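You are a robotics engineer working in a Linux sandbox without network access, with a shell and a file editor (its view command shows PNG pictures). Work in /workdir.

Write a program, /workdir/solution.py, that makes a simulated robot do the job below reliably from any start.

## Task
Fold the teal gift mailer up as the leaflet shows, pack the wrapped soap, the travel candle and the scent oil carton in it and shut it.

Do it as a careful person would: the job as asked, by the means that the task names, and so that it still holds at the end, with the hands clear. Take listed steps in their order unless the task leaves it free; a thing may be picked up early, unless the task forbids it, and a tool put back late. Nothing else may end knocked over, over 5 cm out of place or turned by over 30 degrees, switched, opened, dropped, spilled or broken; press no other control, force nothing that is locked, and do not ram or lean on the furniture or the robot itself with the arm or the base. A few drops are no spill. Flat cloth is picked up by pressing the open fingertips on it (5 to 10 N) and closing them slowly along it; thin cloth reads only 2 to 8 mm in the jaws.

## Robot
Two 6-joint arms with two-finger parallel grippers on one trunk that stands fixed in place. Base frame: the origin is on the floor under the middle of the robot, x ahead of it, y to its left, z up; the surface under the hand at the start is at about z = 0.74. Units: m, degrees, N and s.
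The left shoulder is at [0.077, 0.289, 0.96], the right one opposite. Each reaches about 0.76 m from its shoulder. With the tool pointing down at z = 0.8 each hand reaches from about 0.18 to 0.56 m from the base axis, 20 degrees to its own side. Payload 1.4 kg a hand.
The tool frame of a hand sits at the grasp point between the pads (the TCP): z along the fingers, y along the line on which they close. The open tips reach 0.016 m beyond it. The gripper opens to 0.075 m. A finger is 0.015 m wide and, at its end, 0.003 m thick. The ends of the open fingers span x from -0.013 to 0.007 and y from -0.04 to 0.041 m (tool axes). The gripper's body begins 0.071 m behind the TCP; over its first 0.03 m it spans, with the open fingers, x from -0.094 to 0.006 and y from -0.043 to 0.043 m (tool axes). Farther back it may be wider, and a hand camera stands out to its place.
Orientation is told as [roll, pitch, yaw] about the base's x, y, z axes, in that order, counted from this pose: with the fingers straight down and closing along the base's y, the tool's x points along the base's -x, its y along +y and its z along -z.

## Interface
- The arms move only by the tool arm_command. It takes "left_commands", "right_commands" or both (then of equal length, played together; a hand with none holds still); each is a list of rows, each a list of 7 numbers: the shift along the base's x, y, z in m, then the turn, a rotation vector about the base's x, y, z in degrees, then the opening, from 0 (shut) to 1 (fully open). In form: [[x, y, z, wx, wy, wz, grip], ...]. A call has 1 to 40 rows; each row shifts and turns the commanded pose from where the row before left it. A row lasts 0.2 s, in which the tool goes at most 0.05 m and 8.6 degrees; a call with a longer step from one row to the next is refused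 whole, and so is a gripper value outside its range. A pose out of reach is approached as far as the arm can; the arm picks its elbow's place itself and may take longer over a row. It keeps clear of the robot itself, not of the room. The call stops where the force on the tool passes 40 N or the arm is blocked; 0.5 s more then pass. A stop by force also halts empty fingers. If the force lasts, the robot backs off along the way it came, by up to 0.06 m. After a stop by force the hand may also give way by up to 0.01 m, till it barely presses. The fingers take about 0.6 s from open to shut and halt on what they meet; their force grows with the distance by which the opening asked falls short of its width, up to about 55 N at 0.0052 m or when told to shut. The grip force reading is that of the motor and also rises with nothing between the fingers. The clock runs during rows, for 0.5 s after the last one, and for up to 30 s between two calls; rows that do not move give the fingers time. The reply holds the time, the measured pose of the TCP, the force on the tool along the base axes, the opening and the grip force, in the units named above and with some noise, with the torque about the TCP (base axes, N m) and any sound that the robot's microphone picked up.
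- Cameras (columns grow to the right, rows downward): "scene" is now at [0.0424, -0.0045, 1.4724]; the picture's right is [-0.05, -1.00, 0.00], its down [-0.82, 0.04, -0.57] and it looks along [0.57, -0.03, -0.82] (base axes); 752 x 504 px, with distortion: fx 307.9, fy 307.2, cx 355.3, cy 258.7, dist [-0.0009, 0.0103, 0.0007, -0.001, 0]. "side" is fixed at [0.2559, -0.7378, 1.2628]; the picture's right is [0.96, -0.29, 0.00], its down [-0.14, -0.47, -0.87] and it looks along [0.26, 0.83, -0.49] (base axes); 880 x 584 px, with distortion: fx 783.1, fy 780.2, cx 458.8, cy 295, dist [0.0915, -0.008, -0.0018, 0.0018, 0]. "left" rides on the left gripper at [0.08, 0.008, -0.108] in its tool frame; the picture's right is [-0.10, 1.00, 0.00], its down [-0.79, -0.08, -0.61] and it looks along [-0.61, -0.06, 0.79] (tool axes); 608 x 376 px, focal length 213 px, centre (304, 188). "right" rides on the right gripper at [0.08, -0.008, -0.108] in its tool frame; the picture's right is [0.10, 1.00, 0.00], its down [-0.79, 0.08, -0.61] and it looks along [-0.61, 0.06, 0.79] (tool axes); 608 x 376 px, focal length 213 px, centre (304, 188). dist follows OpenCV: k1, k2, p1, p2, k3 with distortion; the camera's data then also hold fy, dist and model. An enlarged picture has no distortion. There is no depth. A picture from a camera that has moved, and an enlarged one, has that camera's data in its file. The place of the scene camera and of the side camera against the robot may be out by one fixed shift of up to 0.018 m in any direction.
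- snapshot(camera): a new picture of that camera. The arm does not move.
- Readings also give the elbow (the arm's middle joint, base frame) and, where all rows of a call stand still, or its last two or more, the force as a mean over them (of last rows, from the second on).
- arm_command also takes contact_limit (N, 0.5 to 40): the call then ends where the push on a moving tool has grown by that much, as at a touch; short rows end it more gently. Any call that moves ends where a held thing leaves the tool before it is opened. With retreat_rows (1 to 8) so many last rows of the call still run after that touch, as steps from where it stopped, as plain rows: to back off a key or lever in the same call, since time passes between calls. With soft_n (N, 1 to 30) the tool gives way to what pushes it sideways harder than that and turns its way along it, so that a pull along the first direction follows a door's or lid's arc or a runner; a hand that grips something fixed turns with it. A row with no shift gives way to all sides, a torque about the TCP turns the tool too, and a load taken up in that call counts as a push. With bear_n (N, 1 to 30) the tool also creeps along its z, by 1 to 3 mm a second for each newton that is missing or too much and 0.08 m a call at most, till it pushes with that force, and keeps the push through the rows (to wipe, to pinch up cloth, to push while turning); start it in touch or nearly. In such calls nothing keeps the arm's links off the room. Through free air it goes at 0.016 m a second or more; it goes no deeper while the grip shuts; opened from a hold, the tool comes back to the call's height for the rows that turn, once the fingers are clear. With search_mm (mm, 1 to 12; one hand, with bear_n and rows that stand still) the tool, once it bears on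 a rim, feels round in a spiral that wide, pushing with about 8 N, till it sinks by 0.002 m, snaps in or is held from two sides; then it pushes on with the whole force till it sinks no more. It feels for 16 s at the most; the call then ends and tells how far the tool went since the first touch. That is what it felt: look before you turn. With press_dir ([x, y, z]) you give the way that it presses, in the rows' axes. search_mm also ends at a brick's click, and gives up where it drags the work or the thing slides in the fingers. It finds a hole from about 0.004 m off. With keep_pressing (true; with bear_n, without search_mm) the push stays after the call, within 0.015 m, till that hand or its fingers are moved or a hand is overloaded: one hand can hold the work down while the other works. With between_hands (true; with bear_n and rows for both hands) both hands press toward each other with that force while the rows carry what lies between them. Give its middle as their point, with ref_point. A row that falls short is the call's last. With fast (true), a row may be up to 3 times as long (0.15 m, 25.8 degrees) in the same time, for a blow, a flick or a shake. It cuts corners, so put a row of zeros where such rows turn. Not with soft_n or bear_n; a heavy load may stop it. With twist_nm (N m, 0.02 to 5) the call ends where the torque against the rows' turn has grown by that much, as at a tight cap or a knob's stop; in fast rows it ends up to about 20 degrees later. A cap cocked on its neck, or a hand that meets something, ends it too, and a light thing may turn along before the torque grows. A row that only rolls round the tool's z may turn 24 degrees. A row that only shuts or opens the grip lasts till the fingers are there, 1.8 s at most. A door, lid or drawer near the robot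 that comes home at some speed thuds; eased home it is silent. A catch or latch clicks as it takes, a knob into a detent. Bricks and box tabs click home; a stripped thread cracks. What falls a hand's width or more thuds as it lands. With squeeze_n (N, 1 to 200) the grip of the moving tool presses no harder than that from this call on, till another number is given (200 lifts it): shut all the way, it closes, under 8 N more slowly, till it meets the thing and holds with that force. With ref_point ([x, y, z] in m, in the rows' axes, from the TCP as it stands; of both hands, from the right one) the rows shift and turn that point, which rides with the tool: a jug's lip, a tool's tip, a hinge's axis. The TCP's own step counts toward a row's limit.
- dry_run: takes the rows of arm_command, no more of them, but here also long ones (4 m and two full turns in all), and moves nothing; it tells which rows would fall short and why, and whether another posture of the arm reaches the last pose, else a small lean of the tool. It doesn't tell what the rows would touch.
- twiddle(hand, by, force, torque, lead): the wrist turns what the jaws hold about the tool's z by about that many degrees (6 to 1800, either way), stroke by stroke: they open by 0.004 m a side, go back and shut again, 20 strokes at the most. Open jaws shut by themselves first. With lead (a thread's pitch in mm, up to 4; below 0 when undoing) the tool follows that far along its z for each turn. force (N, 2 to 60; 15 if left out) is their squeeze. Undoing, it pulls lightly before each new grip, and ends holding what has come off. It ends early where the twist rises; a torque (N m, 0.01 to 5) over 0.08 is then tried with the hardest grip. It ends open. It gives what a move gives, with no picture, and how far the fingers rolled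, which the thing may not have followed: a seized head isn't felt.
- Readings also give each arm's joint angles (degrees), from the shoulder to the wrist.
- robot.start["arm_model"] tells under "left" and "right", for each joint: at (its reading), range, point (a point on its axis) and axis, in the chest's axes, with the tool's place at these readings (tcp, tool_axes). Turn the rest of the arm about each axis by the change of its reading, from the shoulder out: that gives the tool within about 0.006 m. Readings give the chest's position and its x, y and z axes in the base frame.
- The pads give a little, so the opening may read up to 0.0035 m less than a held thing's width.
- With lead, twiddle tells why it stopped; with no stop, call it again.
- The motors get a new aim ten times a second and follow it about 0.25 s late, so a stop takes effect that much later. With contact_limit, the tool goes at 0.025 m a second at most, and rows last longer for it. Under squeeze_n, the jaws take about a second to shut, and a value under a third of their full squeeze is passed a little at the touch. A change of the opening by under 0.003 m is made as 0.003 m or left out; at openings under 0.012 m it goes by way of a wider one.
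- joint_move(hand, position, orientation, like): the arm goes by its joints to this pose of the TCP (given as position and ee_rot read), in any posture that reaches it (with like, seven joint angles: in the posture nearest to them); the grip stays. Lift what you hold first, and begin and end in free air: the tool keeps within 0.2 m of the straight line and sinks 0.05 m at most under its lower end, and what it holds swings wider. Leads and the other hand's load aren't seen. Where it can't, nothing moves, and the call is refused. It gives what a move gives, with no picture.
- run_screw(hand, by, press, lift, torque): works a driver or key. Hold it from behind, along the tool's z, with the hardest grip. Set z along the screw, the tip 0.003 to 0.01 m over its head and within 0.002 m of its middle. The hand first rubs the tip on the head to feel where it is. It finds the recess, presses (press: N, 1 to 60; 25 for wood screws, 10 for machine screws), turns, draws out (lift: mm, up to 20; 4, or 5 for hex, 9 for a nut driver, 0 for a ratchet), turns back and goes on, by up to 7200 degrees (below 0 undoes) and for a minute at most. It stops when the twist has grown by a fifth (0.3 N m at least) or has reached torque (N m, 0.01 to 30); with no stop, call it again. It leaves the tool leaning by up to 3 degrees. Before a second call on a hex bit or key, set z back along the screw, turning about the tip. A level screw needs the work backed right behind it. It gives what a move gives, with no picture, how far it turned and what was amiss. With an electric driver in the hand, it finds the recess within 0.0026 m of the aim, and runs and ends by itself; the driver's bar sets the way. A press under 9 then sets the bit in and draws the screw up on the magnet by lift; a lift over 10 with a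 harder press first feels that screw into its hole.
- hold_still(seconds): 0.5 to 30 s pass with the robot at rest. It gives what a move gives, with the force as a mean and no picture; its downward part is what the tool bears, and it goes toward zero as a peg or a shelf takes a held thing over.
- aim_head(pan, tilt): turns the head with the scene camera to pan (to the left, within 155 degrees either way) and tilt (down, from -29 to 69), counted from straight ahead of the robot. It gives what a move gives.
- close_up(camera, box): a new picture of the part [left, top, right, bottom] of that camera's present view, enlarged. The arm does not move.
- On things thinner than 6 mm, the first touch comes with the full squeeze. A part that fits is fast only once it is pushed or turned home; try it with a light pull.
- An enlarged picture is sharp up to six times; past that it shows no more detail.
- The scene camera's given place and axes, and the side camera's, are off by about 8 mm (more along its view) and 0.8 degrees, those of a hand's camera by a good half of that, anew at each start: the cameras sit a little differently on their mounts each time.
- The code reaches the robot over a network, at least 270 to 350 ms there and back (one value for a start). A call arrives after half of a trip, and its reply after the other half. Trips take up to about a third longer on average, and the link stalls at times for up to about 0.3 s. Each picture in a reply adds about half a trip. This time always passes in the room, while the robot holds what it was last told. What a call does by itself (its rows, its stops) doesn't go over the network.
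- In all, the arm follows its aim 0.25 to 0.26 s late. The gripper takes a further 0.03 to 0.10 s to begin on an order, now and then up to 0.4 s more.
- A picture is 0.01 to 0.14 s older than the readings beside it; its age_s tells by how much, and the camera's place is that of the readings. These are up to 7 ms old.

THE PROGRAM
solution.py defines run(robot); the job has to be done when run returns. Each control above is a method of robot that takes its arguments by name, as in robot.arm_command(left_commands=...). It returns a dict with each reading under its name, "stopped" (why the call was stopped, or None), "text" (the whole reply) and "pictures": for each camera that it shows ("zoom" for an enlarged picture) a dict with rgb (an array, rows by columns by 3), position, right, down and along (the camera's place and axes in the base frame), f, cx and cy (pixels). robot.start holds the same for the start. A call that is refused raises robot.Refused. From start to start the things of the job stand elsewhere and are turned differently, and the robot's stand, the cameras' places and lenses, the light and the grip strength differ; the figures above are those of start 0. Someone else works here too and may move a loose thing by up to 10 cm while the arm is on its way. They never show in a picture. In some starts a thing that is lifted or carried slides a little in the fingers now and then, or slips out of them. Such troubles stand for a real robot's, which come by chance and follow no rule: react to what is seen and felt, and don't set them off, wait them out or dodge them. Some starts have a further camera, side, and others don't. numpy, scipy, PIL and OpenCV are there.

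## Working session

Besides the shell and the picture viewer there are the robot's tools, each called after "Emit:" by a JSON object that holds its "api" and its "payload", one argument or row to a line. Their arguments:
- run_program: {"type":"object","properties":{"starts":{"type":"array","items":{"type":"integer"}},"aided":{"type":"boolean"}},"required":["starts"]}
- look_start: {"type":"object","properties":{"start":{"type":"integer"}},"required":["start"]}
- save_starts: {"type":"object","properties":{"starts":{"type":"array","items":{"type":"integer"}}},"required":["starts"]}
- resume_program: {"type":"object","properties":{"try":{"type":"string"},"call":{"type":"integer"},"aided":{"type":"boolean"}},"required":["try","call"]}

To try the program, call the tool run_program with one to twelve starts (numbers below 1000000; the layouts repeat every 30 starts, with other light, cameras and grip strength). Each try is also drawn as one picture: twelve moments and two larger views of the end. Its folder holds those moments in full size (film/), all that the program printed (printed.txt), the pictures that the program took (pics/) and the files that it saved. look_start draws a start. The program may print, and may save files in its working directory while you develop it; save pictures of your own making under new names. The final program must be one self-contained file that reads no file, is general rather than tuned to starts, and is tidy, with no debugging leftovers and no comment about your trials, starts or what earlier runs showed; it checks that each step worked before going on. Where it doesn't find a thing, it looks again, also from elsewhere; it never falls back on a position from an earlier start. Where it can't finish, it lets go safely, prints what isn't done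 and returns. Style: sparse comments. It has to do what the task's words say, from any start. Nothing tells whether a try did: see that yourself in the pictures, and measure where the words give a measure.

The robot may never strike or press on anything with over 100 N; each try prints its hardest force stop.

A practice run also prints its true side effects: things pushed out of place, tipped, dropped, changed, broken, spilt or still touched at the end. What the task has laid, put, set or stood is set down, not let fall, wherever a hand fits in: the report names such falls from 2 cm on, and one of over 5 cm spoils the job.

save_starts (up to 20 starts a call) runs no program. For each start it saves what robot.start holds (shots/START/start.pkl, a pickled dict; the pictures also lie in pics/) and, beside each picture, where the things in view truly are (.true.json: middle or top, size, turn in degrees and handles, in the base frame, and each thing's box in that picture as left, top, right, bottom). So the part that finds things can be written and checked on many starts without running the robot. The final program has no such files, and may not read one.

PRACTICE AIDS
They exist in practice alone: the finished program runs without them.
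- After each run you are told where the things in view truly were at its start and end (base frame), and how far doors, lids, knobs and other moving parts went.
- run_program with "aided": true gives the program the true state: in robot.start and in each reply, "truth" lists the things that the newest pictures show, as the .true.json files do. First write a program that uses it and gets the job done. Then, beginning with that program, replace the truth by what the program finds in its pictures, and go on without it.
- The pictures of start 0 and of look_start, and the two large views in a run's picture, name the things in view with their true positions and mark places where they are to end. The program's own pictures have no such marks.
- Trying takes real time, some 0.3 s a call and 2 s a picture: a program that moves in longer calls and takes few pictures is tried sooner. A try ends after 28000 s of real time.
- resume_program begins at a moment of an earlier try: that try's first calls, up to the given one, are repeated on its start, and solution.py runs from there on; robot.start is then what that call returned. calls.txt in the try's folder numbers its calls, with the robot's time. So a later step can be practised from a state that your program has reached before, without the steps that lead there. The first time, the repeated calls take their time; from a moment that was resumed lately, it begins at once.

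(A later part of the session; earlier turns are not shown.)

```bash
cd /workdir; cat src/d.py src/e.py src/f.py
```

```text
# ---------------------------------------------------------------- pictures


class View:
    """A picture with its camera."""

    def __init__(self, picture):
        self.rgb = picture['rgb'].astype('float32')
        self.rot = Rotation.from_matrix(np.c_[picture['right'], picture['down'], picture['along']]).as_matrix()
        self.eye = 1e3 * np.array(picture['position'])
        self.f, self.centre = picture['f'], vec(picture['cx'], picture['cy'])
        self.size = vec(*self.rgb.shape[1::-1])
        red, green, blue = cv2.GaussianBlur(self.rgb, (0, 0), 0.8).transpose(2, 0, 1)
        self.teal = ((green + blue) / 2 - red > 0.2 * green + 3) & (green > 0.8 * blue)
        wood = (red > green) & (green > 1.1 * blue) & (red > np.percentile(red, 70))
        # This mix of colours is zero both on the table and on the card's dark cut edges.
        self.card = green - red * (np.median(green[wood] / red[wood]) if wood.sum() > 100 else 0.82)

    def project(self, points):
        seen = (points - self.eye) @ self.rot
        return self.centre + self.f * seen[..., :2] / np.maximum(seen[..., 2:], 1e-3)

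    def shows(self, pixels, border=3):
        return ((pixels > border) & (pixels < self.size - 1 - border)).all(-1)

    def from_above(self, height, low, high, cell):
        """The picture as a map of a level plane: rows run along x, columns along y."""
        x, y = np.meshgrid(np.arange(low[0], high[0], cell), np.arange(low[1], high[1], cell), indexing='ij')
        return self.project(np.stack([x, y, np.full(x.shape, height)], -1)).astype('float32')


def sample(image, pixels, order=1):
    return map_coordinates(image, [pixels[..., 1], pixels[..., 0]], order=order, mode='nearest')


def first_hits(frames, eye, points):
    """For the rays from the eye through the points: how far along (1 at the point) each panel is met."""
    hits = np.full((len(PANELS), len(points)), np.inf)
    for row, (name, panel) in zip(hits, PANELS.items()):
        rot, shift = frames[name]
        origin, rays = (eye - shift) @ rot, (points - eye) @ rot
        share = (CARD / 2 - origin[2]) / np.where(abs(rays[:, 2]) < 1e-9, 1e-9, rays[:, 2])
        inside = ((origin[:2] + share[:, None] * rays[:, :2]) @ panel.normals.T < panel.limits).all(1)
        row[inside & (share > 0)] = share[inside & (share > 0)]
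    return hits


def outline_marks(mailer, view, names=PANELS):
    """Points on those panel edges that should show, with the direction off the card in the picture."""
    frames, order = mailer.frames(), list(PANELS)
    points, outs, faces, cuts, owners = [], [], [], [], []
    for name in names:
        (rot, shift), marks = frames[name], PANELS[name].marks
        middle = marks[:, :3] @ rot.T + shift
        face = np.sign((view.eye - middle) @ rot[:, 2])[:, None] * rot[:, 2]
        points.append(middle + face * CARD / 2)
        outs.append(marks[:, 3:6] @ rot.T)
        faces.append(face)
        cuts.append(marks[:, 6] > 0)
        owners.append(np.full(len(marks), order.index(name)))
    points, outs, faces, cuts, owners = map(np.concatenate, (points, outs, faces, cuts, owners))
    pixels = view.project(points)
    along = view.project(points + 0.1 * np.cross(faces, outs)) - pixels
    normals = along[:, ::-1] * [1, -1] / (np.linalg.norm(along, axis=1)[:, None] + 1e-12)
    spread = ((view.project(points + 0.1 * outs) - pixels) * normals).sum(1) * 10
    normals *= np.sign(spread)[:, None]
    rim = ((view.project(points - CARD * faces) - pixels) * normals).sum(1)
    depth = (points - view.eye) @ view.rot[:, 2]
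    hidden = first_hits(frames, view.eye, points)
    hidden[owners, np.arange(len(points))] = np.inf
    beyond = points + np.c_[normals, np.zeros(len(points))] @ view.rot.T * np.maximum(2.5, 2 * depth / view.f)[:, None]
    bare = np.isinf(first_hits(frames, view.eye, beyond)).all(0)
    keep = (view.shows(pixels) & (depth > 30) & (hidden.min(0) > 1 - 1 / np.maximum(depth, 1))
            & (abs(spread) * depth / view.f > 0.12) & (bare | cuts & (rim > 0.6)))
    return points[keep], pixels[keep], normals[keep], owners[keep]


def edge_strength(view, pixels, normals, offsets):
    """How sharply the card ends at each offset (in pixels, half a pixel apart) from each mark."""
    steps = np.arange(offsets[0] - 1.5, offsets[-1] + 1.1, 0.5)
    places = pixels[:, None] + steps[:, None] * normals[:, None]
    card = sample(view.card, places)
    return (card[:, 1:-4] - card[:, 5:]) / (abs(card[:, :-5]) + 15) * sample(view.teal, places[:, :-5], 0), card


def match_edges(view, pixels, normals, reach):
    """For each mark, how far off the card's edge is found, and whether it is found at all."""
    offsets = np.arange(-reach - 0.5, reach + 0.6, 0.5)
    strength, card = edge_strength(view, pixels, normals, offsets)
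    drop = (card[:, 1:-4] - card[:, 5:]) * (strength > 0.1)
    best = np.argmax(drop * np.exp(-0.4 * (offsets / reach) ** 2), 1)
    found = (best > 0) & (best < len(offsets) - 1)
    rows, best = np.arange(len(best)), np.clip(best, 1, len(offsets) - 2)
    a, b, c = (drop[rows, best + k] for k in (-1, 0, 1))
    fine = np.clip(0.5 * (a - c) / np.minimum(a - 2 * b + c, -1e-6), -1, 1)
    return offsets[best] + 0.5 * fine, found & (strength[rows, best] > 0.14)


def fit_edges(mailer, view, reaches, camera=None, place=None, creases=None):
    """Draw the model onto the card's edges. The arguments give the leeway of the camera (degrees, mm),
    of the mailer's place and of the creases. Returns the share and the number of marks that fit."""
    creases, order = creases or {}, list(PANELS)
    leeway = np.r_[np.repeat(camera or (), 3), place or (), list(creases.values())]
    moved = np.zeros(len(leeway))
    for reach in reaches:
        points, pixels, normals, owners = outline_marks(mailer, view)
        if len(points) < 10:
            return 0.0, 0
        misses, found = match_edges(view, pixels, normals, reach)
        seen = (points - view.eye) @ view.rot
        pull = np.c_[normals, -(normals * seen[:, :2]).sum(1) / seen[:, 2]] * view.f / seen[:, 2:] @ view.rot.T
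        columns, frames = [], mailer.frames()
        if camera:
            columns += [*-np.radians(np.cross(points - view.eye, pull)).T, *-pull.T]
        if place:
            columns += [*pull.T[:2], np.radians(np.cross(points - mailer.at(0, 0, 0), pull)[:, 2])]
        for name in creases:
            (rot, shift), panel = frames[name], PANELS[name]
            lever = np.cross(points - (rot @ panel.crease + shift), pull) @ rot @ panel.axis
            columns.append(np.radians(lever) * np.isin(owners, [order.index(n) for n in carried_by(name)]))
        jacobian, step = np.array(columns).T, np.zeros(len(leeway))
        prior = (max(0.7, reach / 3) / leeway) ** 2
        for _ in range(5):
            weights = found / (1 + ((misses - jacobian @ step) / max(0.6, reach / 5)) ** 2)
            step = np.linalg.solve(jacobian.T @ (jacobian * weights[:, None]) + np.diag(prior),
                                   jacobian.T @ (weights * misses) - prior * moved)
        good = found & (abs(misses - jacobian @ step) < 1.2)
        moved += step
        if camera:
            view.rot, view.eye, step = from_rotvec(step[:3]) @ view.rot, view.eye + step[3:6], step[6:]
        if place:
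            mailer.place, step = mailer.place + step[:3], step[3:]
        for name, change in zip(creases, step):
            mailer.angles[name] += change
    return good.mean(), int(good.sum())


def find_blank(view):
    """The flat blank's rough place, and how well its shape fits there."""
    cell, low = 5, vec(-100, -600)
    grid = view.from_above(TABLE, low, (1100, 900), cell)
    teal = cv2.remap(view.teal.astype('float32'), grid, None, cv2.INTER_LINEAR)
    best = (-1, None)
    for heading in range(-180, 180, 4):
        shape = np.zeros((121, 121), 'uint8')
        for panel in PANELS.values():
            corners = (panel.outline @ turn(EZ, heading).T)[:, 1::-1] / cell + 60
            cv2.fillPoly(shape, [np.round(corners * 16).astype('int32')], 1, shift=4)
        weights = ((2.0 * shape - cv2.dilate(shape, np.ones((9, 9)))) / shape.sum()).astype('float32')
        _, score, _, (column, row) = cv2.minMaxLoc(cv2.matchTemplate(teal, weights, cv2.TM_CCORR))
        best = max(best, (score, (*(low + cell * (vec(row, column) + 60)), heading)))
    return Mailer(best[1]), best[0]


def slide_onto_card(mailer, view, reach=60):
    """Turn a camera that is some degrees out till the model roughly covers the card in its picture."""
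    shape = np.zeros(view.teal.shape, 'uint8')
    for name, (rot, shift) in mailer.frames().items():
        corners = PANELS[name].outline @ rot.T + shift
        if ((corners - view.eye) @ view.rot[:, 2]).min() > 15:
            cv2.fillPoly(shape, [np.round(view.project(corners)).astype('int32')], 1)
    lit = view.rgb.max(2) > 0.4 * np.percentile(view.rgb, 80)
    evidence = np.pad(np.where(view.teal, 1, -1.0 * lit).astype('float32'), reach)
    spot = cv2.minMaxLoc(cv2.matchTemplate(evidence, shape.astype('float32') - 0.5, cv2.TM_CCORR))[3]
    right, down = np.degrees((vec(*spot) - reach) / view.f)
    view.rot = view.rot @ from_rotvec([down, -right, 0])


def find_fingertip(rgb, pixel, reach=26):
    """The top of the dark finger whose tip is expected near this pixel."""
    left, top = np.round(pixel - reach).astype(int)
    patch = cv2.resize(rgb[top:top + 2 * reach + 12, left:left + 2 * reach].max(2), None, fx=4, fy=4)
    dark = patch < (np.percentile(patch[-40:], 8) + np.median(patch[:40])) / 2
    count, labels, stats, _ = cv2.connectedComponentsWithStats(dark.astype('uint8'))
    if count < 2:
        return None
    rows, columns = np.nonzero(labels == 1 + np.argmax(stats[1:, 4]))
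    near = rows < rows.min() + 6
    if rows.min() == 0 or np.ptp(columns[near]) > 40:
        return None
    return vec(left, top) + (vec(columns[near].mean(), rows.min() - 0.5) + 0.5) / 4 - 0.5


# ---------------------------------------------------------------- calibration

FINGER_CORNER = vec(6.5, 2.0, 16) - TIP  # the corner of a finger that its camera sees uppermost


class Sighting:
    """One picture of the flat blank from a hand, with the arm's readings."""

    def __init__(self, picture, q, reading, gap):
        self.view, self.q, self.gap = View(picture), q, gap
        tip, rot = reading
        self.lens = rot.T @ self.view.rot, (self.view.eye - tip) @ rot

    def mount(self, arm):
        return self.lens[0] @ from_rotvec(arm.lens_turn), self.lens[1] + arm.lens_shift

    def expected(self, arm):
        (tip, rot, _, _), (lens_rot, lens_at) = arm.true(self.q), self.mount(arm)
        return rot @ lens_rot, tip + rot @ lens_at

    def fingertip(self, arm, sign):
        lens_rot, lens_at = self.mount(arm)
        seen = (FINGER_CORNER * [1, sign, 1] + sign * self.gap / 2 * EY - lens_at) @ lens_rot
        return self.view.centre + self.view.f * seen[:2] / seen[2]

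    def misfit(self, arm):
        rot, eye = self.expected(arm)
        tip_in_camera = -self.lens[1] @ self.lens[0]
        return np.r_[to_rotvec(self.view.rot @ rot.T) / 0.15,
                     (self.view.eye - eye + (self.view.rot - rot) @ tip_in_camera) / 0.7]


def fit_arm(arm, sightings, fingertips=()):
    """Joint offsets, base shift and camera mount that explain the pictures. Returns the misfit of each."""
    leeway = np.r_[1.5, 0.7, 0.7, 3, 3, 3, [15] * 3, [0.5] * 3, [5] * 3]

    def misfits(x):
        arm.offsets, arm.shift, arm.lens_turn, arm.lens_shift = np.split(x * leeway, [6, 9, 12])
        return np.concatenate([s.misfit(arm) for s in sightings] + [x] + [
            (s.fingertip(arm, sign) - pixel) / 0.3 for s, sign, pixel in fingertips])

    x = np.r_[arm.offsets, arm.shift, arm.lens_turn, arm.lens_shift] / leeway
    for tolerance in (1e3, 10, 3, 3):
        errors = misfits(x)
        jacobian = np.array([(misfits(x + 1e-4 * e) - errors) / 1e-4 for e in np.eye(len(x))]).T
        weights = (1 + (errors / tolerance) ** 2) ** -0.5
        x = x - np.linalg.lstsq(jacobian * weights[:, None], errors * weights, rcond=None)[0]
    misfits(x)
    return [abs(s.misfit(arm)).max() for s in sightings]


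def find_fingertips(arm, sightings):
    found = []
    for signs, group in (((0,), [s for s in sightings if s.gap < 3]), (SIDES, [s for s in sightings if s.gap > 70])):
        if len(group) > 1:
            rgb = np.max([s.view.rgb for s in group], 0)
            found += [(group[0], sign, find_fingertip(rgb, group[0].fingertip(arm, sign))) for sign in signs]
    return [f for f in found if f[2] is not None]


def locate_camera(arm, sighting, mailer, rough):
    """Find the hand's camera against the blank; False if the picture does not tell."""
    view = sighting.view
    view.rot, view.eye = sighting.expected(arm)
    if rough:
        slide_onto_card(mailer, view)
    share, count = fit_edges(mailer, view, [20, 20, 16, 12, 8, 6, 4, 3, 2, 2], camera=(3, 15))
    return share > 0.4 and count > 90


# ---------------------------------------------------------------- looking and moving about

# Where a hand looks at the blank from: along its reach, across it, height; lean back, lean aside, roll.
LOOKOUTS = [(-40, 0, 170, 10, 0, 0), (-60, 60, 110, 35, 25, 50), (20, 40, 70, 10, 35, -70),
            (-110, 0, 80, 42, 0, 0), (-20, -50, 90, 25, -30, -60), (-60, -40, 100, 15, -25, 75),
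            (0, 0, 130, 20, 10, 30), (-70, 20, 120, 25, -10, -30)]


def posture(back=0.0, aside=0.0, roll=0.0):
    """Tool axes for a hand that leans toward -X and toward +Y, with its jaws turned from Y by roll."""
    along = -unit([-np.tan(np.radians(back)), np.tan(np.radians(aside)), 1])
    across = unit(np.cross(turn(EZ, roll) @ EY, along))
    return np.c_[across, np.cross(along, across), along]


def slant(side, toward, rise):
    """Tool axes for a low hand that comes from its side, swung toward -X and raised over the table."""
    return turn(EZ, side * toward) @ posture(0, side * (90 - rise))


class Station:
    """The robot at its table: both hands, the head's camera and what is known of the mailer."""

    def __init__(self, robot):
        self.robot, self.hands = robot, Hands(robot)
        self.mailer = self.scene = None
        self.tabs = {s: 0 for s in SIDES}
        self.head_turn, self.head_shift = np.eye(3), np.zeros(3)

    def home(self, side):
        return Way((250, 460 if side == LEFT else -420, 920), DOWN)

    def park(self, *sides):
        self.hands.move({s: self.home(s) for s in sides}, step=45)

    def withdraw(self, side):
        """Let go and back the hand out along its fingers."""
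        hands = self.hands
        way = Way(*hands.pose(side), hands.gaps[side])
        if hands.gap(side) > way.gap + 1.5:
            way.gap = hands.gap(side) + 14
        out = way.but(-60 * way.rot[:, 2])
        hands.move({side: [way] * 3 + [out, out.but(max(0, TABLE + 100 - out.tip[2]) * EZ)]}, step=25, squeeze_n=200)

    def corrected(self, picture):
        view = View(picture)
        view.rot, view.eye = self.head_turn @ view.rot, view.eye + self.head_shift
        return view

    def enlarge(self, points, border=30):
        """A close-up from the head's camera that takes in these points."""
        pixels, size = self.scene.project(np.array(points)), self.scene.size
        middle = (pixels.max(0) + pixels.min(0)) / 2
        half = size * np.clip(((np.ptp(pixels, axis=0) / 2 + border * self.scene.f / 800) / size).max(), 0.085, 0.5)
        middle = np.clip(middle, half, size - half)
        box = [int(v) for v in np.r_[middle - half, middle + half]]
        return self.corrected(self.robot.close_up(camera='scene', box=box)['pictures']['zoom'])

    def picture_of(self, mailer, border=30):
        return self.enlarge(np.vstack([PANELS[n].outline @ r.T + t for n, (r, t) in mailer.frames().items()]), border)

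    def survey(self):
        """Find the flat blank and set the head's camera right by it."""
        for pan in (6, 30, -20):
            self.hands.note(self.robot.aim_head(pan=pan, tilt=60))
            self.head_turn, self.head_shift = np.eye(3), np.zeros(3)
            self.scene = View(self.robot.snapshot(camera='scene')['pictures']['scene'])
            mailer, score = find_blank(self.scene)
            if score < 0.6:
                continue
            view = self.picture_of(mailer)
            rot, eye = view.rot, view.eye
            fit_edges(mailer, view, [20, 12, 8, 6], place=(20, 20, 5))
            share, count = fit_edges(mailer, view, [8, 5, 3, 2, 2], camera=(1, 10))
            if share > 0.7 and count > 200:
                self.mailer, self.head_turn, self.head_shift = mailer, view.rot @ rot.T, view.eye - eye
                return
        raise GiveUp('the flat mailer was not found')

    def lookout(self, side, spec, gap):
        arm, (along, across, height, back, aside, roll) = self.hands.arms[side], spec
        out = self.mailer.at(20, 0, 0) - arm.points[0]
        facing = turn(EZ, np.degrees(np.arctan2(out[1], out[0])))
        rot, distance = facing @ posture(back, side * aside, side * roll), np.hypot(*out[:2]) + along
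        for _ in range(12):
            tip = vec(*arm.points[0][:2], TABLE) + facing @ vec(distance, side * across, height)
            if arm.margin(Way(tip, rot)) > 5:
                return Way(tip, rot, gap)
            distance += 25 * np.sign(430 - distance)
        return None

    def calibrate_arm(self, side):
        """Learn how the arm truly stands from its own camera's pictures of the blank."""
        hands, arm, sightings = self.hands, self.hands.arms[side], []
        for i, spec in enumerate(LOOKOUTS):
            way = self.lookout(side, spec, 0.0 if i % 2 else FULL_GAP)
            if way is None or len(sightings) >= 6:
                continue
            hands.move({side: way}, step=45, rest=3)
            picture = hands.note(self.robot.snapshot(camera=NAME[side]))['pictures'][NAME[side]]
            hands.trim(side)
            sighting = Sighting(picture, hands.joints(side), hands.reading(side), hands.gap(side))
            if locate_camera(arm, sighting, self.mailer, rough=len(sightings) < 2):
                sightings.append(sighting)
                fit_arm(arm, sightings)
        self.park(side)
        fingertips = find_fingertips(arm, sightings)
        misfits = fit_arm(arm, sightings, fingertips)
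        say('calibrated', side, np.round(misfits, 1), len(fingertips), arm.offsets, arm.shift, arm.lens_shift)
        return len(fingertips) > 0 and sum(m < 5 for m in misfits) >= 5

    def calibrate(self):
        self.park(*SIDES)
        for _ in range(3):
            self.survey()
            sound = all(self.calibrate_arm(side) for side in SIDES)
            if sound and fit_edges(self.mailer, self.picture_of(self.mailer), [2], place=(0.1, 0.1, 0.1))[0] > 0.7:
                return
        raise GiveUp('the arms could not be calibrated')

    def look(self):
        dev_look(self)

    def confirm(self):
        dev_look(self)
```

```bash
cd /workdir; cat src/g.py src/h.py
```

```text
# ---------------------------------------------------------------- handling the card


def jut(rot, direction):
    """How far the end of a finger stands out from its middle in a direction."""
    x, y, z = direction @ rot
    return max(6.2 * x, -4.5 * x) + 1.3 * (1 - z)


def pressing(point, rot, force=0.0):
    return Way(point + jut(rot, -EZ) * EZ, rot, 0, -force * EZ)


def behind(mailer, name, point, rot, push=0.0, draw=0.0, clear=0.0):
    """A fingertip on the outside of a panel, pushing it in and toward its crease."""
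    (axes, shift), outward = mailer.frames()[name], PANELS[name].outward
    normal = axes[:, 2]
    return Way(axes @ vec(*point, 0) + shift - (jut(rot, normal) + clear) * normal, rot, 0,
               push * normal - draw * axes @ outward)


def moment(name, angle, rest):
    """Roughly what it takes, in N mm, to bend a crease from its rest to an angle."""
    kind = name if isinstance(name, str) else name[0]
    limit = {'front': 230, 'back': 230, 'lid': 170, 'tuck': 160, 'front ear': 50, 'back ear': 50}.get(kind, 105)
    return limit * np.clip((angle - rest) / max(12, 0.7 * rest), 0, 1)


def rest_after(peak):
    """The angle to which a crease springs back."""
    return max(0.0, 0.6 * (peak - 16))


class Handler(Station):
    def easiest(self, side, options, ways):
        """The first option whose waypoints are all reached with ease, or else the best one."""
        best = (-np.inf, None)
        for option in options:
            margin = min(self.hands.arms[side].margin(way) for way in ways(option))
            best = max(best, (margin, option), key=lambda pair: pair[0])
            if margin > 8:
                break
        if best[0] < 8: say('   posture', side, best[1] if np.ndim(best[1]) < 2 else '', best[0])  # dev
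        return best[1]

    def stance(self, side, postures, point, force=0.0):
        """Tool axes with which a fingertip can bear on a point of the mailer."""
        m = self.mailer
        return m.rot @ posture(*self.easiest(
            side, postures, lambda p: [pressing(m.at(*point, CARD), m.rot @ posture(*p), force)]))

    def travel(self, side, way, height=90):
        """Go to a waypoint by way of a safe height."""
        tip, rot = self.hands.pose(side)
        level = max(TABLE + height, min(tip[2], way.tip[2]))
        self.hands.move({side: [Way((*tip[:2], max(level, tip[2])), rot, self.hands.gaps[side]),
                                way.but(max(0, level - way.tip[2]) * EZ), way]}, rest=2)
        self.hands.trim(side)

    def press(self, spots, force):
        """Set fingertips on the card and bear down: spots gives a point and tool axes for each hand."""
        for side, (point, rot) in spots.items():
            self.travel(side, pressing(point + 8 * EZ, rot))
        self.hands.move({s: [pressing(p - 2 * EZ, rot)] * 2 + [pressing(p, rot, force)]
                         for s, (p, rot) in spots.items()}, step=8)

    def hold(self, side, point, postures, force):
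        self.press({side: (self.mailer.at(*point, CARD), self.stance(side, postures, point, force))}, force)

    def lift_off(self, *sides, height=30):
        ways = {s: Way(*self.hands.pose(s), self.hands.gaps[s]) for s in sides}
        self.hands.move({s: [way, way.but(height * EZ)] for s, way in ways.items()})

    def pry(self, side, name, edge, span, rot, top):
        """Bend a flat flap up with one hand: one finger bears on the card behind the crease, the
        other takes the flap by its cut edge, and the hand rocks over the first."""
        hands, panel = self.hands, PANELS[name]
        out, axis = self.mailer.rot @ panel.outward, self.mailer.rot @ panel.axis
        pivot = self.mailer.at(*edge, CARD + jut(rot, -EZ)) - span * out

        def rocked(angle, lift, gap, inner=0.0, outer=0.0):
            half = turn(axis, angle) @ out * (gap / 2 + 1)
            return Way(pivot + half + lift * EZ, turn(axis, angle) @ rot, gap,
                       -(inner + outer) * EZ, (inner - outer) * np.cross(half, EZ))

        wide = span + 5
        self.travel(side, rocked(-2.3, 6, wide))
        hands.move({side: [rocked(-2.3, -2, wide)] * 2 + [rocked(-2.3, 0, wide, 22, 5)]}, step=6)
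        hands.move({side: rocked(-2.3, 0, span - 1, 22, 5).but(gap=0)}, squeeze_n=12, rest=7)
        tr(self, f'pinched {hands.gap(side):.1f}', side)  # dev
        hands.move({side: [rocked(a, 0, span - 1, 25, -min(3, a / 4)).but(gap=0) for a in np.linspace(0, top, 8)]})
        tr(self, f'rocked {hands.gap(side):.1f}', side)  # dev
        hands.move({side: [rocked(top, 0, span - 1, 12).but(gap=span + 12)] * 2 + [
            rocked(top / 2, 0, span + 12, 4), rocked(top / 2, 50, span + 12)]}, squeeze_n=200)

    def sweep(self, side, path, angles, most=4.0):
        """Follow path(angle, extra push) through the angles, pushing harder where the fingertip falls behind."""
        extra = 0.0
        for start, end in zip(angles, angles[1:]):
            steps = np.linspace(start, end, 4)[1:]
            for _ in range(3):
                self.hands.move({side: [path(a, extra) for a in steps]}, step=12)
                way = path(end, 0.0)
                lag = (way.tip - self.hands.tip(side)) @ unit(path(end, 1.0).force - way.force)
                extra, steps = np.clip(extra + 0.15 * lag, 0, most), [end]
                trace(self, f'  a{end:.0f} extra {extra:.1f}', side, way)  # dev
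                if lag < 5:
                    break

    def on_wall(self, side, place, lean, down=0.0):
        """Jaws shut on the top of a side wall."""
        m = Mailer(place)
        return Way(m.at(-12, 90 * side, 39), m.rot @ posture(lean), 0, -down * EZ)

    def grip_wall(self, side, down, *places):
        """Take the box by a side wall, in a way that also suits these other places."""
        place = self.mailer.place
        lean = self.easiest(side, (33, 39, 44), lambda b: [self.on_wall(side, p, b, down) for p in (place, *places)])
        way = self.on_wall(side, place, lean)
        self.travel(side, way.but(38 * EZ, gap=30), height=110)
        self.hands.move({side: way.but(gap=30)}, step=15, rest=1)
        self.hands.move({side: way}, squeeze_n=25, rest=5)
        if not 6 < self.hands.gap(side) < 12:
            raise Halted('the wall is not in the jaws')
        self.hands.move({side: self.on_wall(side, place, lean, down)}, step=8)
        return lean

    def let_go_wall(self, side):
        way = Way(*self.hands.pose(side), 28)
        self.hands.move({side: [way.but(gap=0), way, way, way.but(-45 * way.rot[:, 2]), way.but(
            -45 * way.rot[:, 2] + 50 * EZ)]}, step=20, squeeze_n=200)

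    def slide_box(self, route):
        """Slide the box along a list of places, held by a side wall."""
        side = max(SIDES, key=lambda s: min(self.hands.arms[s].margin(self.on_wall(s, p, 36))
                                            for p in (route[0], route[-1])))
        lean = self.grip_wall(side, 1.0, route[-1])
        self.hands.move({side: [self.on_wall(side, p, lean, 1.0) for p in route]}, step=15, rest=2)
        self.let_go_wall(side)
        self.mailer.place = route[-1].copy()

    def slide_blank(self, route, force=6):
        """Slide the unfolded mailer along a list of places, with a fingertip on each side panel."""
        def ways(side, lean, places):
            return [pressing(m.at(-10, 118 * side, CARD), m.rot @ posture(lean[0], side * lean[1]), force)
                    for m in map(Mailer, places)]

        leans = ((10, 15), (20, 25), (0, 25), (30, 15), (28, 38), (10, 42), (40, 25), (-10, 15))
        paths = {s: ways(s, self.easiest(s, leans, lambda lean: ways(s, lean, (route[0], route[-1]))), route)
                 for s in SIDES}
        self.press({s: (self.mailer.at(-10, 118 * s, CARD), path[0].rot) for s, path in paths.items()}, force)
        self.hands.move({s: [b.but(force=b.force + 0.42 * force * unit(b.tip - a.tip)) for a, b in zip(path, path[1:])]
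                         for s, path in paths.items()}, step=15, rest=1)
        self.lift_off(*SIDES)
        self.mailer.place = route[-1].copy()


# ---------------------------------------------------------------- making the box

# How the hand stands (lean back, lean aside, roll) at each angle of an ear, stroke by stroke.
FRONT_STROKE = [(-30, 15, 35, -60), (30, 22, 40, -60), (90, 15, 40, -60), (150, 3, 40, -60)]
FIRST_BACK_STROKE = [(-20, 12, 45, 0), (50, 20, 45, 0), (90, 20, 45, 8)]
LAST_BACK_STROKE = [(90, 35, 42, -90), (125, 32, 35, -90)]


class Builder(Handler):
    def pry_front(self):
        rot = self.stance(LEFT, [(0, a, -90) for a in (0, 12, -12)], (-80, 50), 27)
        self.pry(LEFT, 'front', (-108.7, 50), 60, rot, 32 if self.mailer.angles['front'] < 4 else 40)

    def scoop(self, point, roll=15.0, force=(0, 0, 0)):
        """The open left hand, lying low, with its lower fingertip at a point."""
        rot = self.mailer.rot @ slant(LEFT, 25, 22) @ turn(EZ, roll)
        return Way(point + rot[:, 1] * FULL_GAP / 2 * np.sign(rot[2, 1]), rot, FULL_GAP, force)

    def raise_back(self):
        """Pressing the bent front flap flat tips the rest of the blank up, and a finger gets under the lid."""
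        m, hands = self.mailer, self.hands
        spot, rot = m.at(-98, -30, CARD), self.stance(RIGHT, [(20, -35, 90), (30, -40, 90)], (-98, -30), 8)
        self.travel(RIGHT, pressing(spot + (10 + 44 * sin(m.angles['front'])) * EZ, rot))
        hands.move({RIGHT: [pressing(spot, rot), pressing(spot, rot, 8)]}, step=8)
        self.travel(LEFT, self.scoop(m.at(120, 165, 17)), height=150)
        hands.move({LEFT: [self.scoop(m.at(145, 110, 17)), self.scoop(m.at(157, 85, 25))]}, step=15)
        tr(self, 'under', LEFT, RIGHT, fresh=True)  # dev
        self.lift_off(RIGHT)
        self.hold(RIGHT, (-25, -30), [(30, -35, 90), (35, -40, 90)], 16)

        def at(angle):
            normal = m.way(-sin(angle), 0, cos(angle))
            return self.scoop(m.at(54 + 104 * cos(angle), 85, 104 * sin(angle)), 0.55 * angle + 7, 2 * normal)

        hands.move({LEFT: [at(a) for a in (30, 50, 70, 90)]}, step=15, rest=1)
        tr(self, 'raised', LEFT, RIGHT, fresh=True)  # dev
        hands.move({LEFT: [at(a) for a in (75, 60, 45, 30)] + [at(30).but(m.way(-25, 100, 30), force=0 * EZ)]}, step=20)
        self.lift_off(RIGHT, height=15)
        m.angles['back'] = 40

    def before_front(self, rest):
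        """The left fingertip's path on the outside of the front wall."""
        m = self.mailer
        rot = self.stance(LEFT, [(b, 20, -90) for b in (30, 25, 20, 15)], (-112, 42))
        lean = np.degrees(np.arctan2(rot[:, 2] @ m.way(1, 0, 0), -rot[2, 2]))

        def at(angle, extra=0.0, clear=0.0):
            radius = np.interp(angle, (15, 45, 100, 140), (47, 45, 45, 43))
            clear += (54.6 - radius) * np.tan(np.radians(np.clip(100 - lean - angle, 0, 60)))
            push = (moment('front', angle, rest) + 27 * max(0, angle - 134)) / radius
            draw = push * np.interp(angle, (30, 70), (0.7, 0))
            return behind(m.folded({'front': angle}), 'front', (-54.1 - radius, 42), rot, push + extra, draw, clear)

        start = at(rest, clear=6)
        start.tip[2] = max(start.tip[2], TABLE + jut(rot, -EZ) + 2)
        self.travel(LEFT, start.but(m.way(-6, 0, 0)))
        return at

    def fold_front(self, peak=154):
        self.hold(RIGHT, (20, -35), [(10, -45, 0), (18, -45, 0), (25, -45, 0)], 22)
        self.confirm()
        rest = self.mailer.angles['front']
        at = self.before_front(rest)
        self.sweep(LEFT, at, [*np.linspace(rest, 130, int((130 - rest) / 20) + 2), (130 + peak) / 2, peak])
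        tr(self, 'peak', LEFT, RIGHT, fresh=True)  # dev
        self.hands.move({LEFT: [at(a) for a in (140, 130, 115, 100)] + [at(88, 0, 12)]}, step=15)
        self.lift_off(LEFT, height=50)
        self.lift_off(RIGHT, height=60)
        self.mailer.angles['front'] = rest_after(peak)

    def behind_lid(self, angle, extra=0.0, rest=999.0, slid=0.0):
        """The left fingertip behind the lid, with the back wall at this angle; slid takes it down onto the wall."""
        m, radius = self.mailer, 106 - 63 * slid
        toward, rise = np.interp(angle, (60, 110), (25, 10)), np.interp(angle, (60, 110), (22, 33)) + 27 * slid
        push = (moment('back', angle, rest) + 27 * max(0, angle - 134)) / radius
        return behind(m.folded({'back': angle}), 'back', (54.1 + radius, 76 - 14 * slid),
                      m.rot @ slant(LEFT, toward, rise), push + extra)

    def reach_behind_lid(self):
        start = self.behind_lid(self.mailer.angles['back'] - 14)
        self.travel(LEFT, start.but(-90 * start.rot[:, 2]))
        self.hands.move({LEFT: start}, step=20)

    def fold_back(self, peak=152):
        m, rest = self.mailer, self.mailer.angles['back']
        self.hold(RIGHT, (-15, -122), [(0, -40, 0), (10, -45, 0)], 22)
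        self.confirm()
        self.reach_behind_lid()
        self.sweep(LEFT, lambda a, extra: self.behind_lid(a, extra, rest), np.linspace(rest, 126, 4), most=1)
        self.hands.move({LEFT: [self.behind_lid(124, 0, 68, k) for k in (0.25, 0.5, 0.75, 1)]}, step=12, rest=1)
        self.sweep(LEFT, lambda a, extra: self.behind_lid(a, extra, 68, 1), [124, 134, (134 + peak) / 2, peak])
        tr(self, 'peak', LEFT, RIGHT, fresh=True)  # dev
        ways = [self.behind_lid(a, 0, 86, 1) for a in (140, 130, 115, 100, 85)]
        self.hands.move({LEFT: ways + [ways[-1].but(m.way(25, 0, 0)), ways[-1].but(m.way(25, 120, 60))]}, step=18)
        self.lift_off(RIGHT)
        m.angles['back'] = rest_after(peak)

    def stroke_ear(self, name, stroke, peak):
        m, side = self.mailer, name[1]
        rest, (angles, *leans) = m.angles[name], np.array(stroke).T

        def at(angle, rest, clear=0.0):
            back, aside, roll = (np.interp(angle, angles, lean) for lean in leans)
            point = (71 * np.sign(PANELS[name].outline[0, 0]), 126 * side)
            return behind(m.folded({name: angle}), name, point, m.rot @ posture(back, side * aside, side * roll),
                          moment(name, angle, rest) / 36, 0, clear)

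        start, after = at(min(rest, 75) - 8, rest, clear=10), max(rest, rest_after(peak))
        self.travel(side, start.but(m.way(0, 45 * side, 45)), height=70)
        self.hands.move({side: [start] + [at(a, rest) for a in np.arange(peak, rest - 8, -12)[::-1]]}, step=15, rest=1)
        tr(self, f'ear {peak:.0f}', side, fresh=True)  # dev
        ways = [at(after + k * (peak - after), after, c) for k, c in ((0.7, 0), (0.4, 2), (0.1, 6), (-0.1, 10))]
        self.hands.move({side: ways + [ways[-1].but(m.way(0, 55 * side, 55))]}, step=20)
        m.angles[name] = after

    def hold_panel(self, side):
        self.hold(side, (0, 125 * side), [(b, a * side, -90 * side) for b, a in ((15, 25), (20, 40))], 20)
        self.confirm()

    def fold_ears(self, side, least):
        angles, front, back = self.mailer.angles, ('front ear', side), ('back ear', side)
        if angles['outer', -side] < 20:
            self.hold_panel(-side)
        else:
            self.grip_wall(-side, 12)
            self.confirm()
        if angles[back] < 25:
            self.stroke_ear(back, FIRST_BACK_STROKE, 86)
        if angles[front] < least:
            self.stroke_ear(front, FRONT_STROKE, 164)
        if angles[back] < least:
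            self.stroke_ear(back, LAST_BACK_STROKE, 164)
        self.withdraw(-side)

    def square_walls(self):
        """Nudge the front and back wall upright, so that the ears lie under the side walls' tops."""
        m = self.mailer
        self.hold_panel(RIGHT)
        self.reach_behind_lid()
        ways = [self.behind_lid(a, 0, 78) for a in (80, 90, 98, 98, 88, 76, 68)]
        self.hands.move({LEFT: ways + [ways[-1].but(m.way(0, 120, 30))]}, step=15)
        self.hands.move({LEFT: Way(m.at(-110, 200, 130), m.rot @ posture(20, 20, -90))})
        at = self.before_front(m.angles['front'])
        self.hands.move({LEFT: [at(85), at(96, 1), at(96, 1), at(88), at(78, 0, 10)]}, step=8)
        self.lift_off(LEFT, RIGHT, height=50)
        m.angles.update(front=85, back=85)

    def pry_side(self, side):
        rot = self.stance(side, [(b, 0, 0) for b in (27, 34, 20)], (-10, 180 * side), 27)
        self.pry(side, ('inner', side), (-10, 208.8 * side), 60, rot, 30)
        self.mailer.angles['inner', side] = 9

    def rolling(self, side, angle, lean):
        """The finger that rolls a side wall over. The angle is that of the inner wall against the table."""
        m = self.mailer
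        outer, top, inner = ((name, side) for name in ('outer', 'top', 'inner'))
        first = m.angles[top] + m.angles[inner]
        wall = np.clip(angle - first - np.interp(angle - first, (0, 30), (0, 15)), m.angles[outer], 90)
        strip = np.clip(angle - wall - m.angles[inner] - 10, m.angles[top], 80)
        shape = m.folded({outer: wall, top: strip, inner: angle - wall - strip})
        reach = np.interp(angle, (min(first, 30), 55), (38, 17))
        rot = m.rot @ posture(lean, side * np.interp(angle, (55, 110, 170), (45, 25, 0)))
        way = behind(shape, inner, (0, (155.1 + reach) * side), rot)
        push = np.interp(angle, (115, 130), (1.4, 4.6))
        gap = np.interp(angle, (115, 150), (0, 1)) * max(0, 110 - side * m.local(way.tip)[1])
        return way.but(side * gap / 2 * rot[:, 1], gap=gap,
                       force=push * m.way(0, -side * sin(min(angle, 180)), cos(min(angle, 180))))

    def astride(self, side, lean, gap, height, down=0.0, clear=0.0):
        """Open jaws on both sides of a side wall, the outer finger close to it."""
        m = self.mailer
        return Way(m.at(0, side * (94.6 + clear - gap / 2), height), m.rot @ posture(lean), gap, -down * EZ)

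    def shearing(self, side, lean, tilt, along=-5.0, height=17.0, squeeze=36.0):
        """Jaws shut on a side wall and tilted toward the box, which drives the inner wall down."""
        m = self.mailer
        rot = m.rot @ turn(EX, side * tilt) @ posture(lean)
        return Way(m.at(along, 85 * side, height) + side * rot[:, 1] * (4.5 * cos(tilt) + 20 * sin(tilt)), rot, 0,
                   -16 * EZ, m.way(side * squeeze * 35 * min(1, tilt / 3), 0, 0))

    def wall_lean(self, side):
        return self.easiest(side, (27, 33, 39), lambda b: [self.shearing(side, b, tilt) for tilt in (0, 17)])

    def shear_home(self, side, lean, squeeze):
        """With the jaws astride a rolled wall: pinch it, drive the tabs into their slots and let go."""
        hands, before = self.hands, self.hands.clicks
        hands.move({side: self.astride(side, lean, 9, 24, 3).but(gap=0)}, squeeze_n=squeeze, rest=4)
        along, _, height = self.mailer.local(hands.tip(side))
        tr(self, f'pinched {hands.gap(side):.1f}', side, fresh=True)  # dev
        if not 6 < hands.gap(side) < 13:
            raise Halted('the side wall is not in the jaws')
        for tilt in (0, 9, 14, 18, 22):
            hands.move({side: self.shearing(side, lean, tilt, along, height, squeeze)}, step=5, rest=1)
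            tr(self, f'tilt {tilt} {hands.gap(side):.1f}', side, fresh=True)  # dev
            if self.tabs[side] + hands.clicks - before >= 2:
                break
        self.tabs[side] += hands.clicks - before
        loose = self.shearing(side, lean, tilt, along, height, 0).but(gap=18 + tilt, force=-2 * EZ)
        hands.move({side: [loose] * 2 + [self.astride(side, lean, *step) for step in (
            (36, 30, 0, 6), (44, 60, 0, 12), (50, 125, 0, 15))]}, step=12, squeeze_n=200)
        self.mailer.angles.update({('outer', side): 90, ('top', side): 80, ('inner', side): 100})

    def roll_side(self, side):
        m, hands = self.mailer, self.hands
        self.hold(-side, (-10, -58 * side), [(b, -a * side, 0) for b, a in ((23, 15), (23, 28), (32, 20), (38, 30))], 18)
        self.confirm()
        lean, first = self.wall_lean(side), sum(m.angles[name, side] for name in ('outer', 'top', 'inner'))
        start = self.rolling(side, first, lean).but(force=0 * EZ)
        if first < 30:
            start.tip = m.at(0, 197 * side, jut(start.rot, -EZ) + 1.5)
            self.travel(side, start.but(m.way(0, 18 * side, 0)))
        else:
            self.travel(side, start.but(m.way(0, 25 * side * sin(first), -25 * cos(first))), height=130)
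        hands.move({side: start}, step=10)
        last = max(195, 125 + m.angles['top', side] + m.angles['inner', side])
        hands.move({side: [self.rolling(side, a, lean) for a in np.arange(last, first + 4, -7.8)[::-1]]}, step=15)
        tr(self, 'rolled', side, fresh=True)  # dev
        hands.move({side: [self.astride(side, lean, *step) for step in (
            (34, 44, 4, 8), (27, 34, 3.5), (22, 28, 3.5), (13, 27, 3))]}, step=5)
        tr(self, f'astride {hands.gap(side):.1f}', side, fresh=True)  # dev
        self.shear_home(side, lean, 36)
        self.lift_off(-side, height=80)

    def seat_side(self, side):
        """Another go at the tabs of a wall that stands but has not clicked home."""
        lean = self.wall_lean(side)
        self.travel(side, self.astride(side, lean, 30, 80, 0, 10), height=110)
        self.hands.move({side: self.astride(side, lean, 30, 20, 0, 10)}, step=12)
        self.shear_home(side, lean, 55)
```

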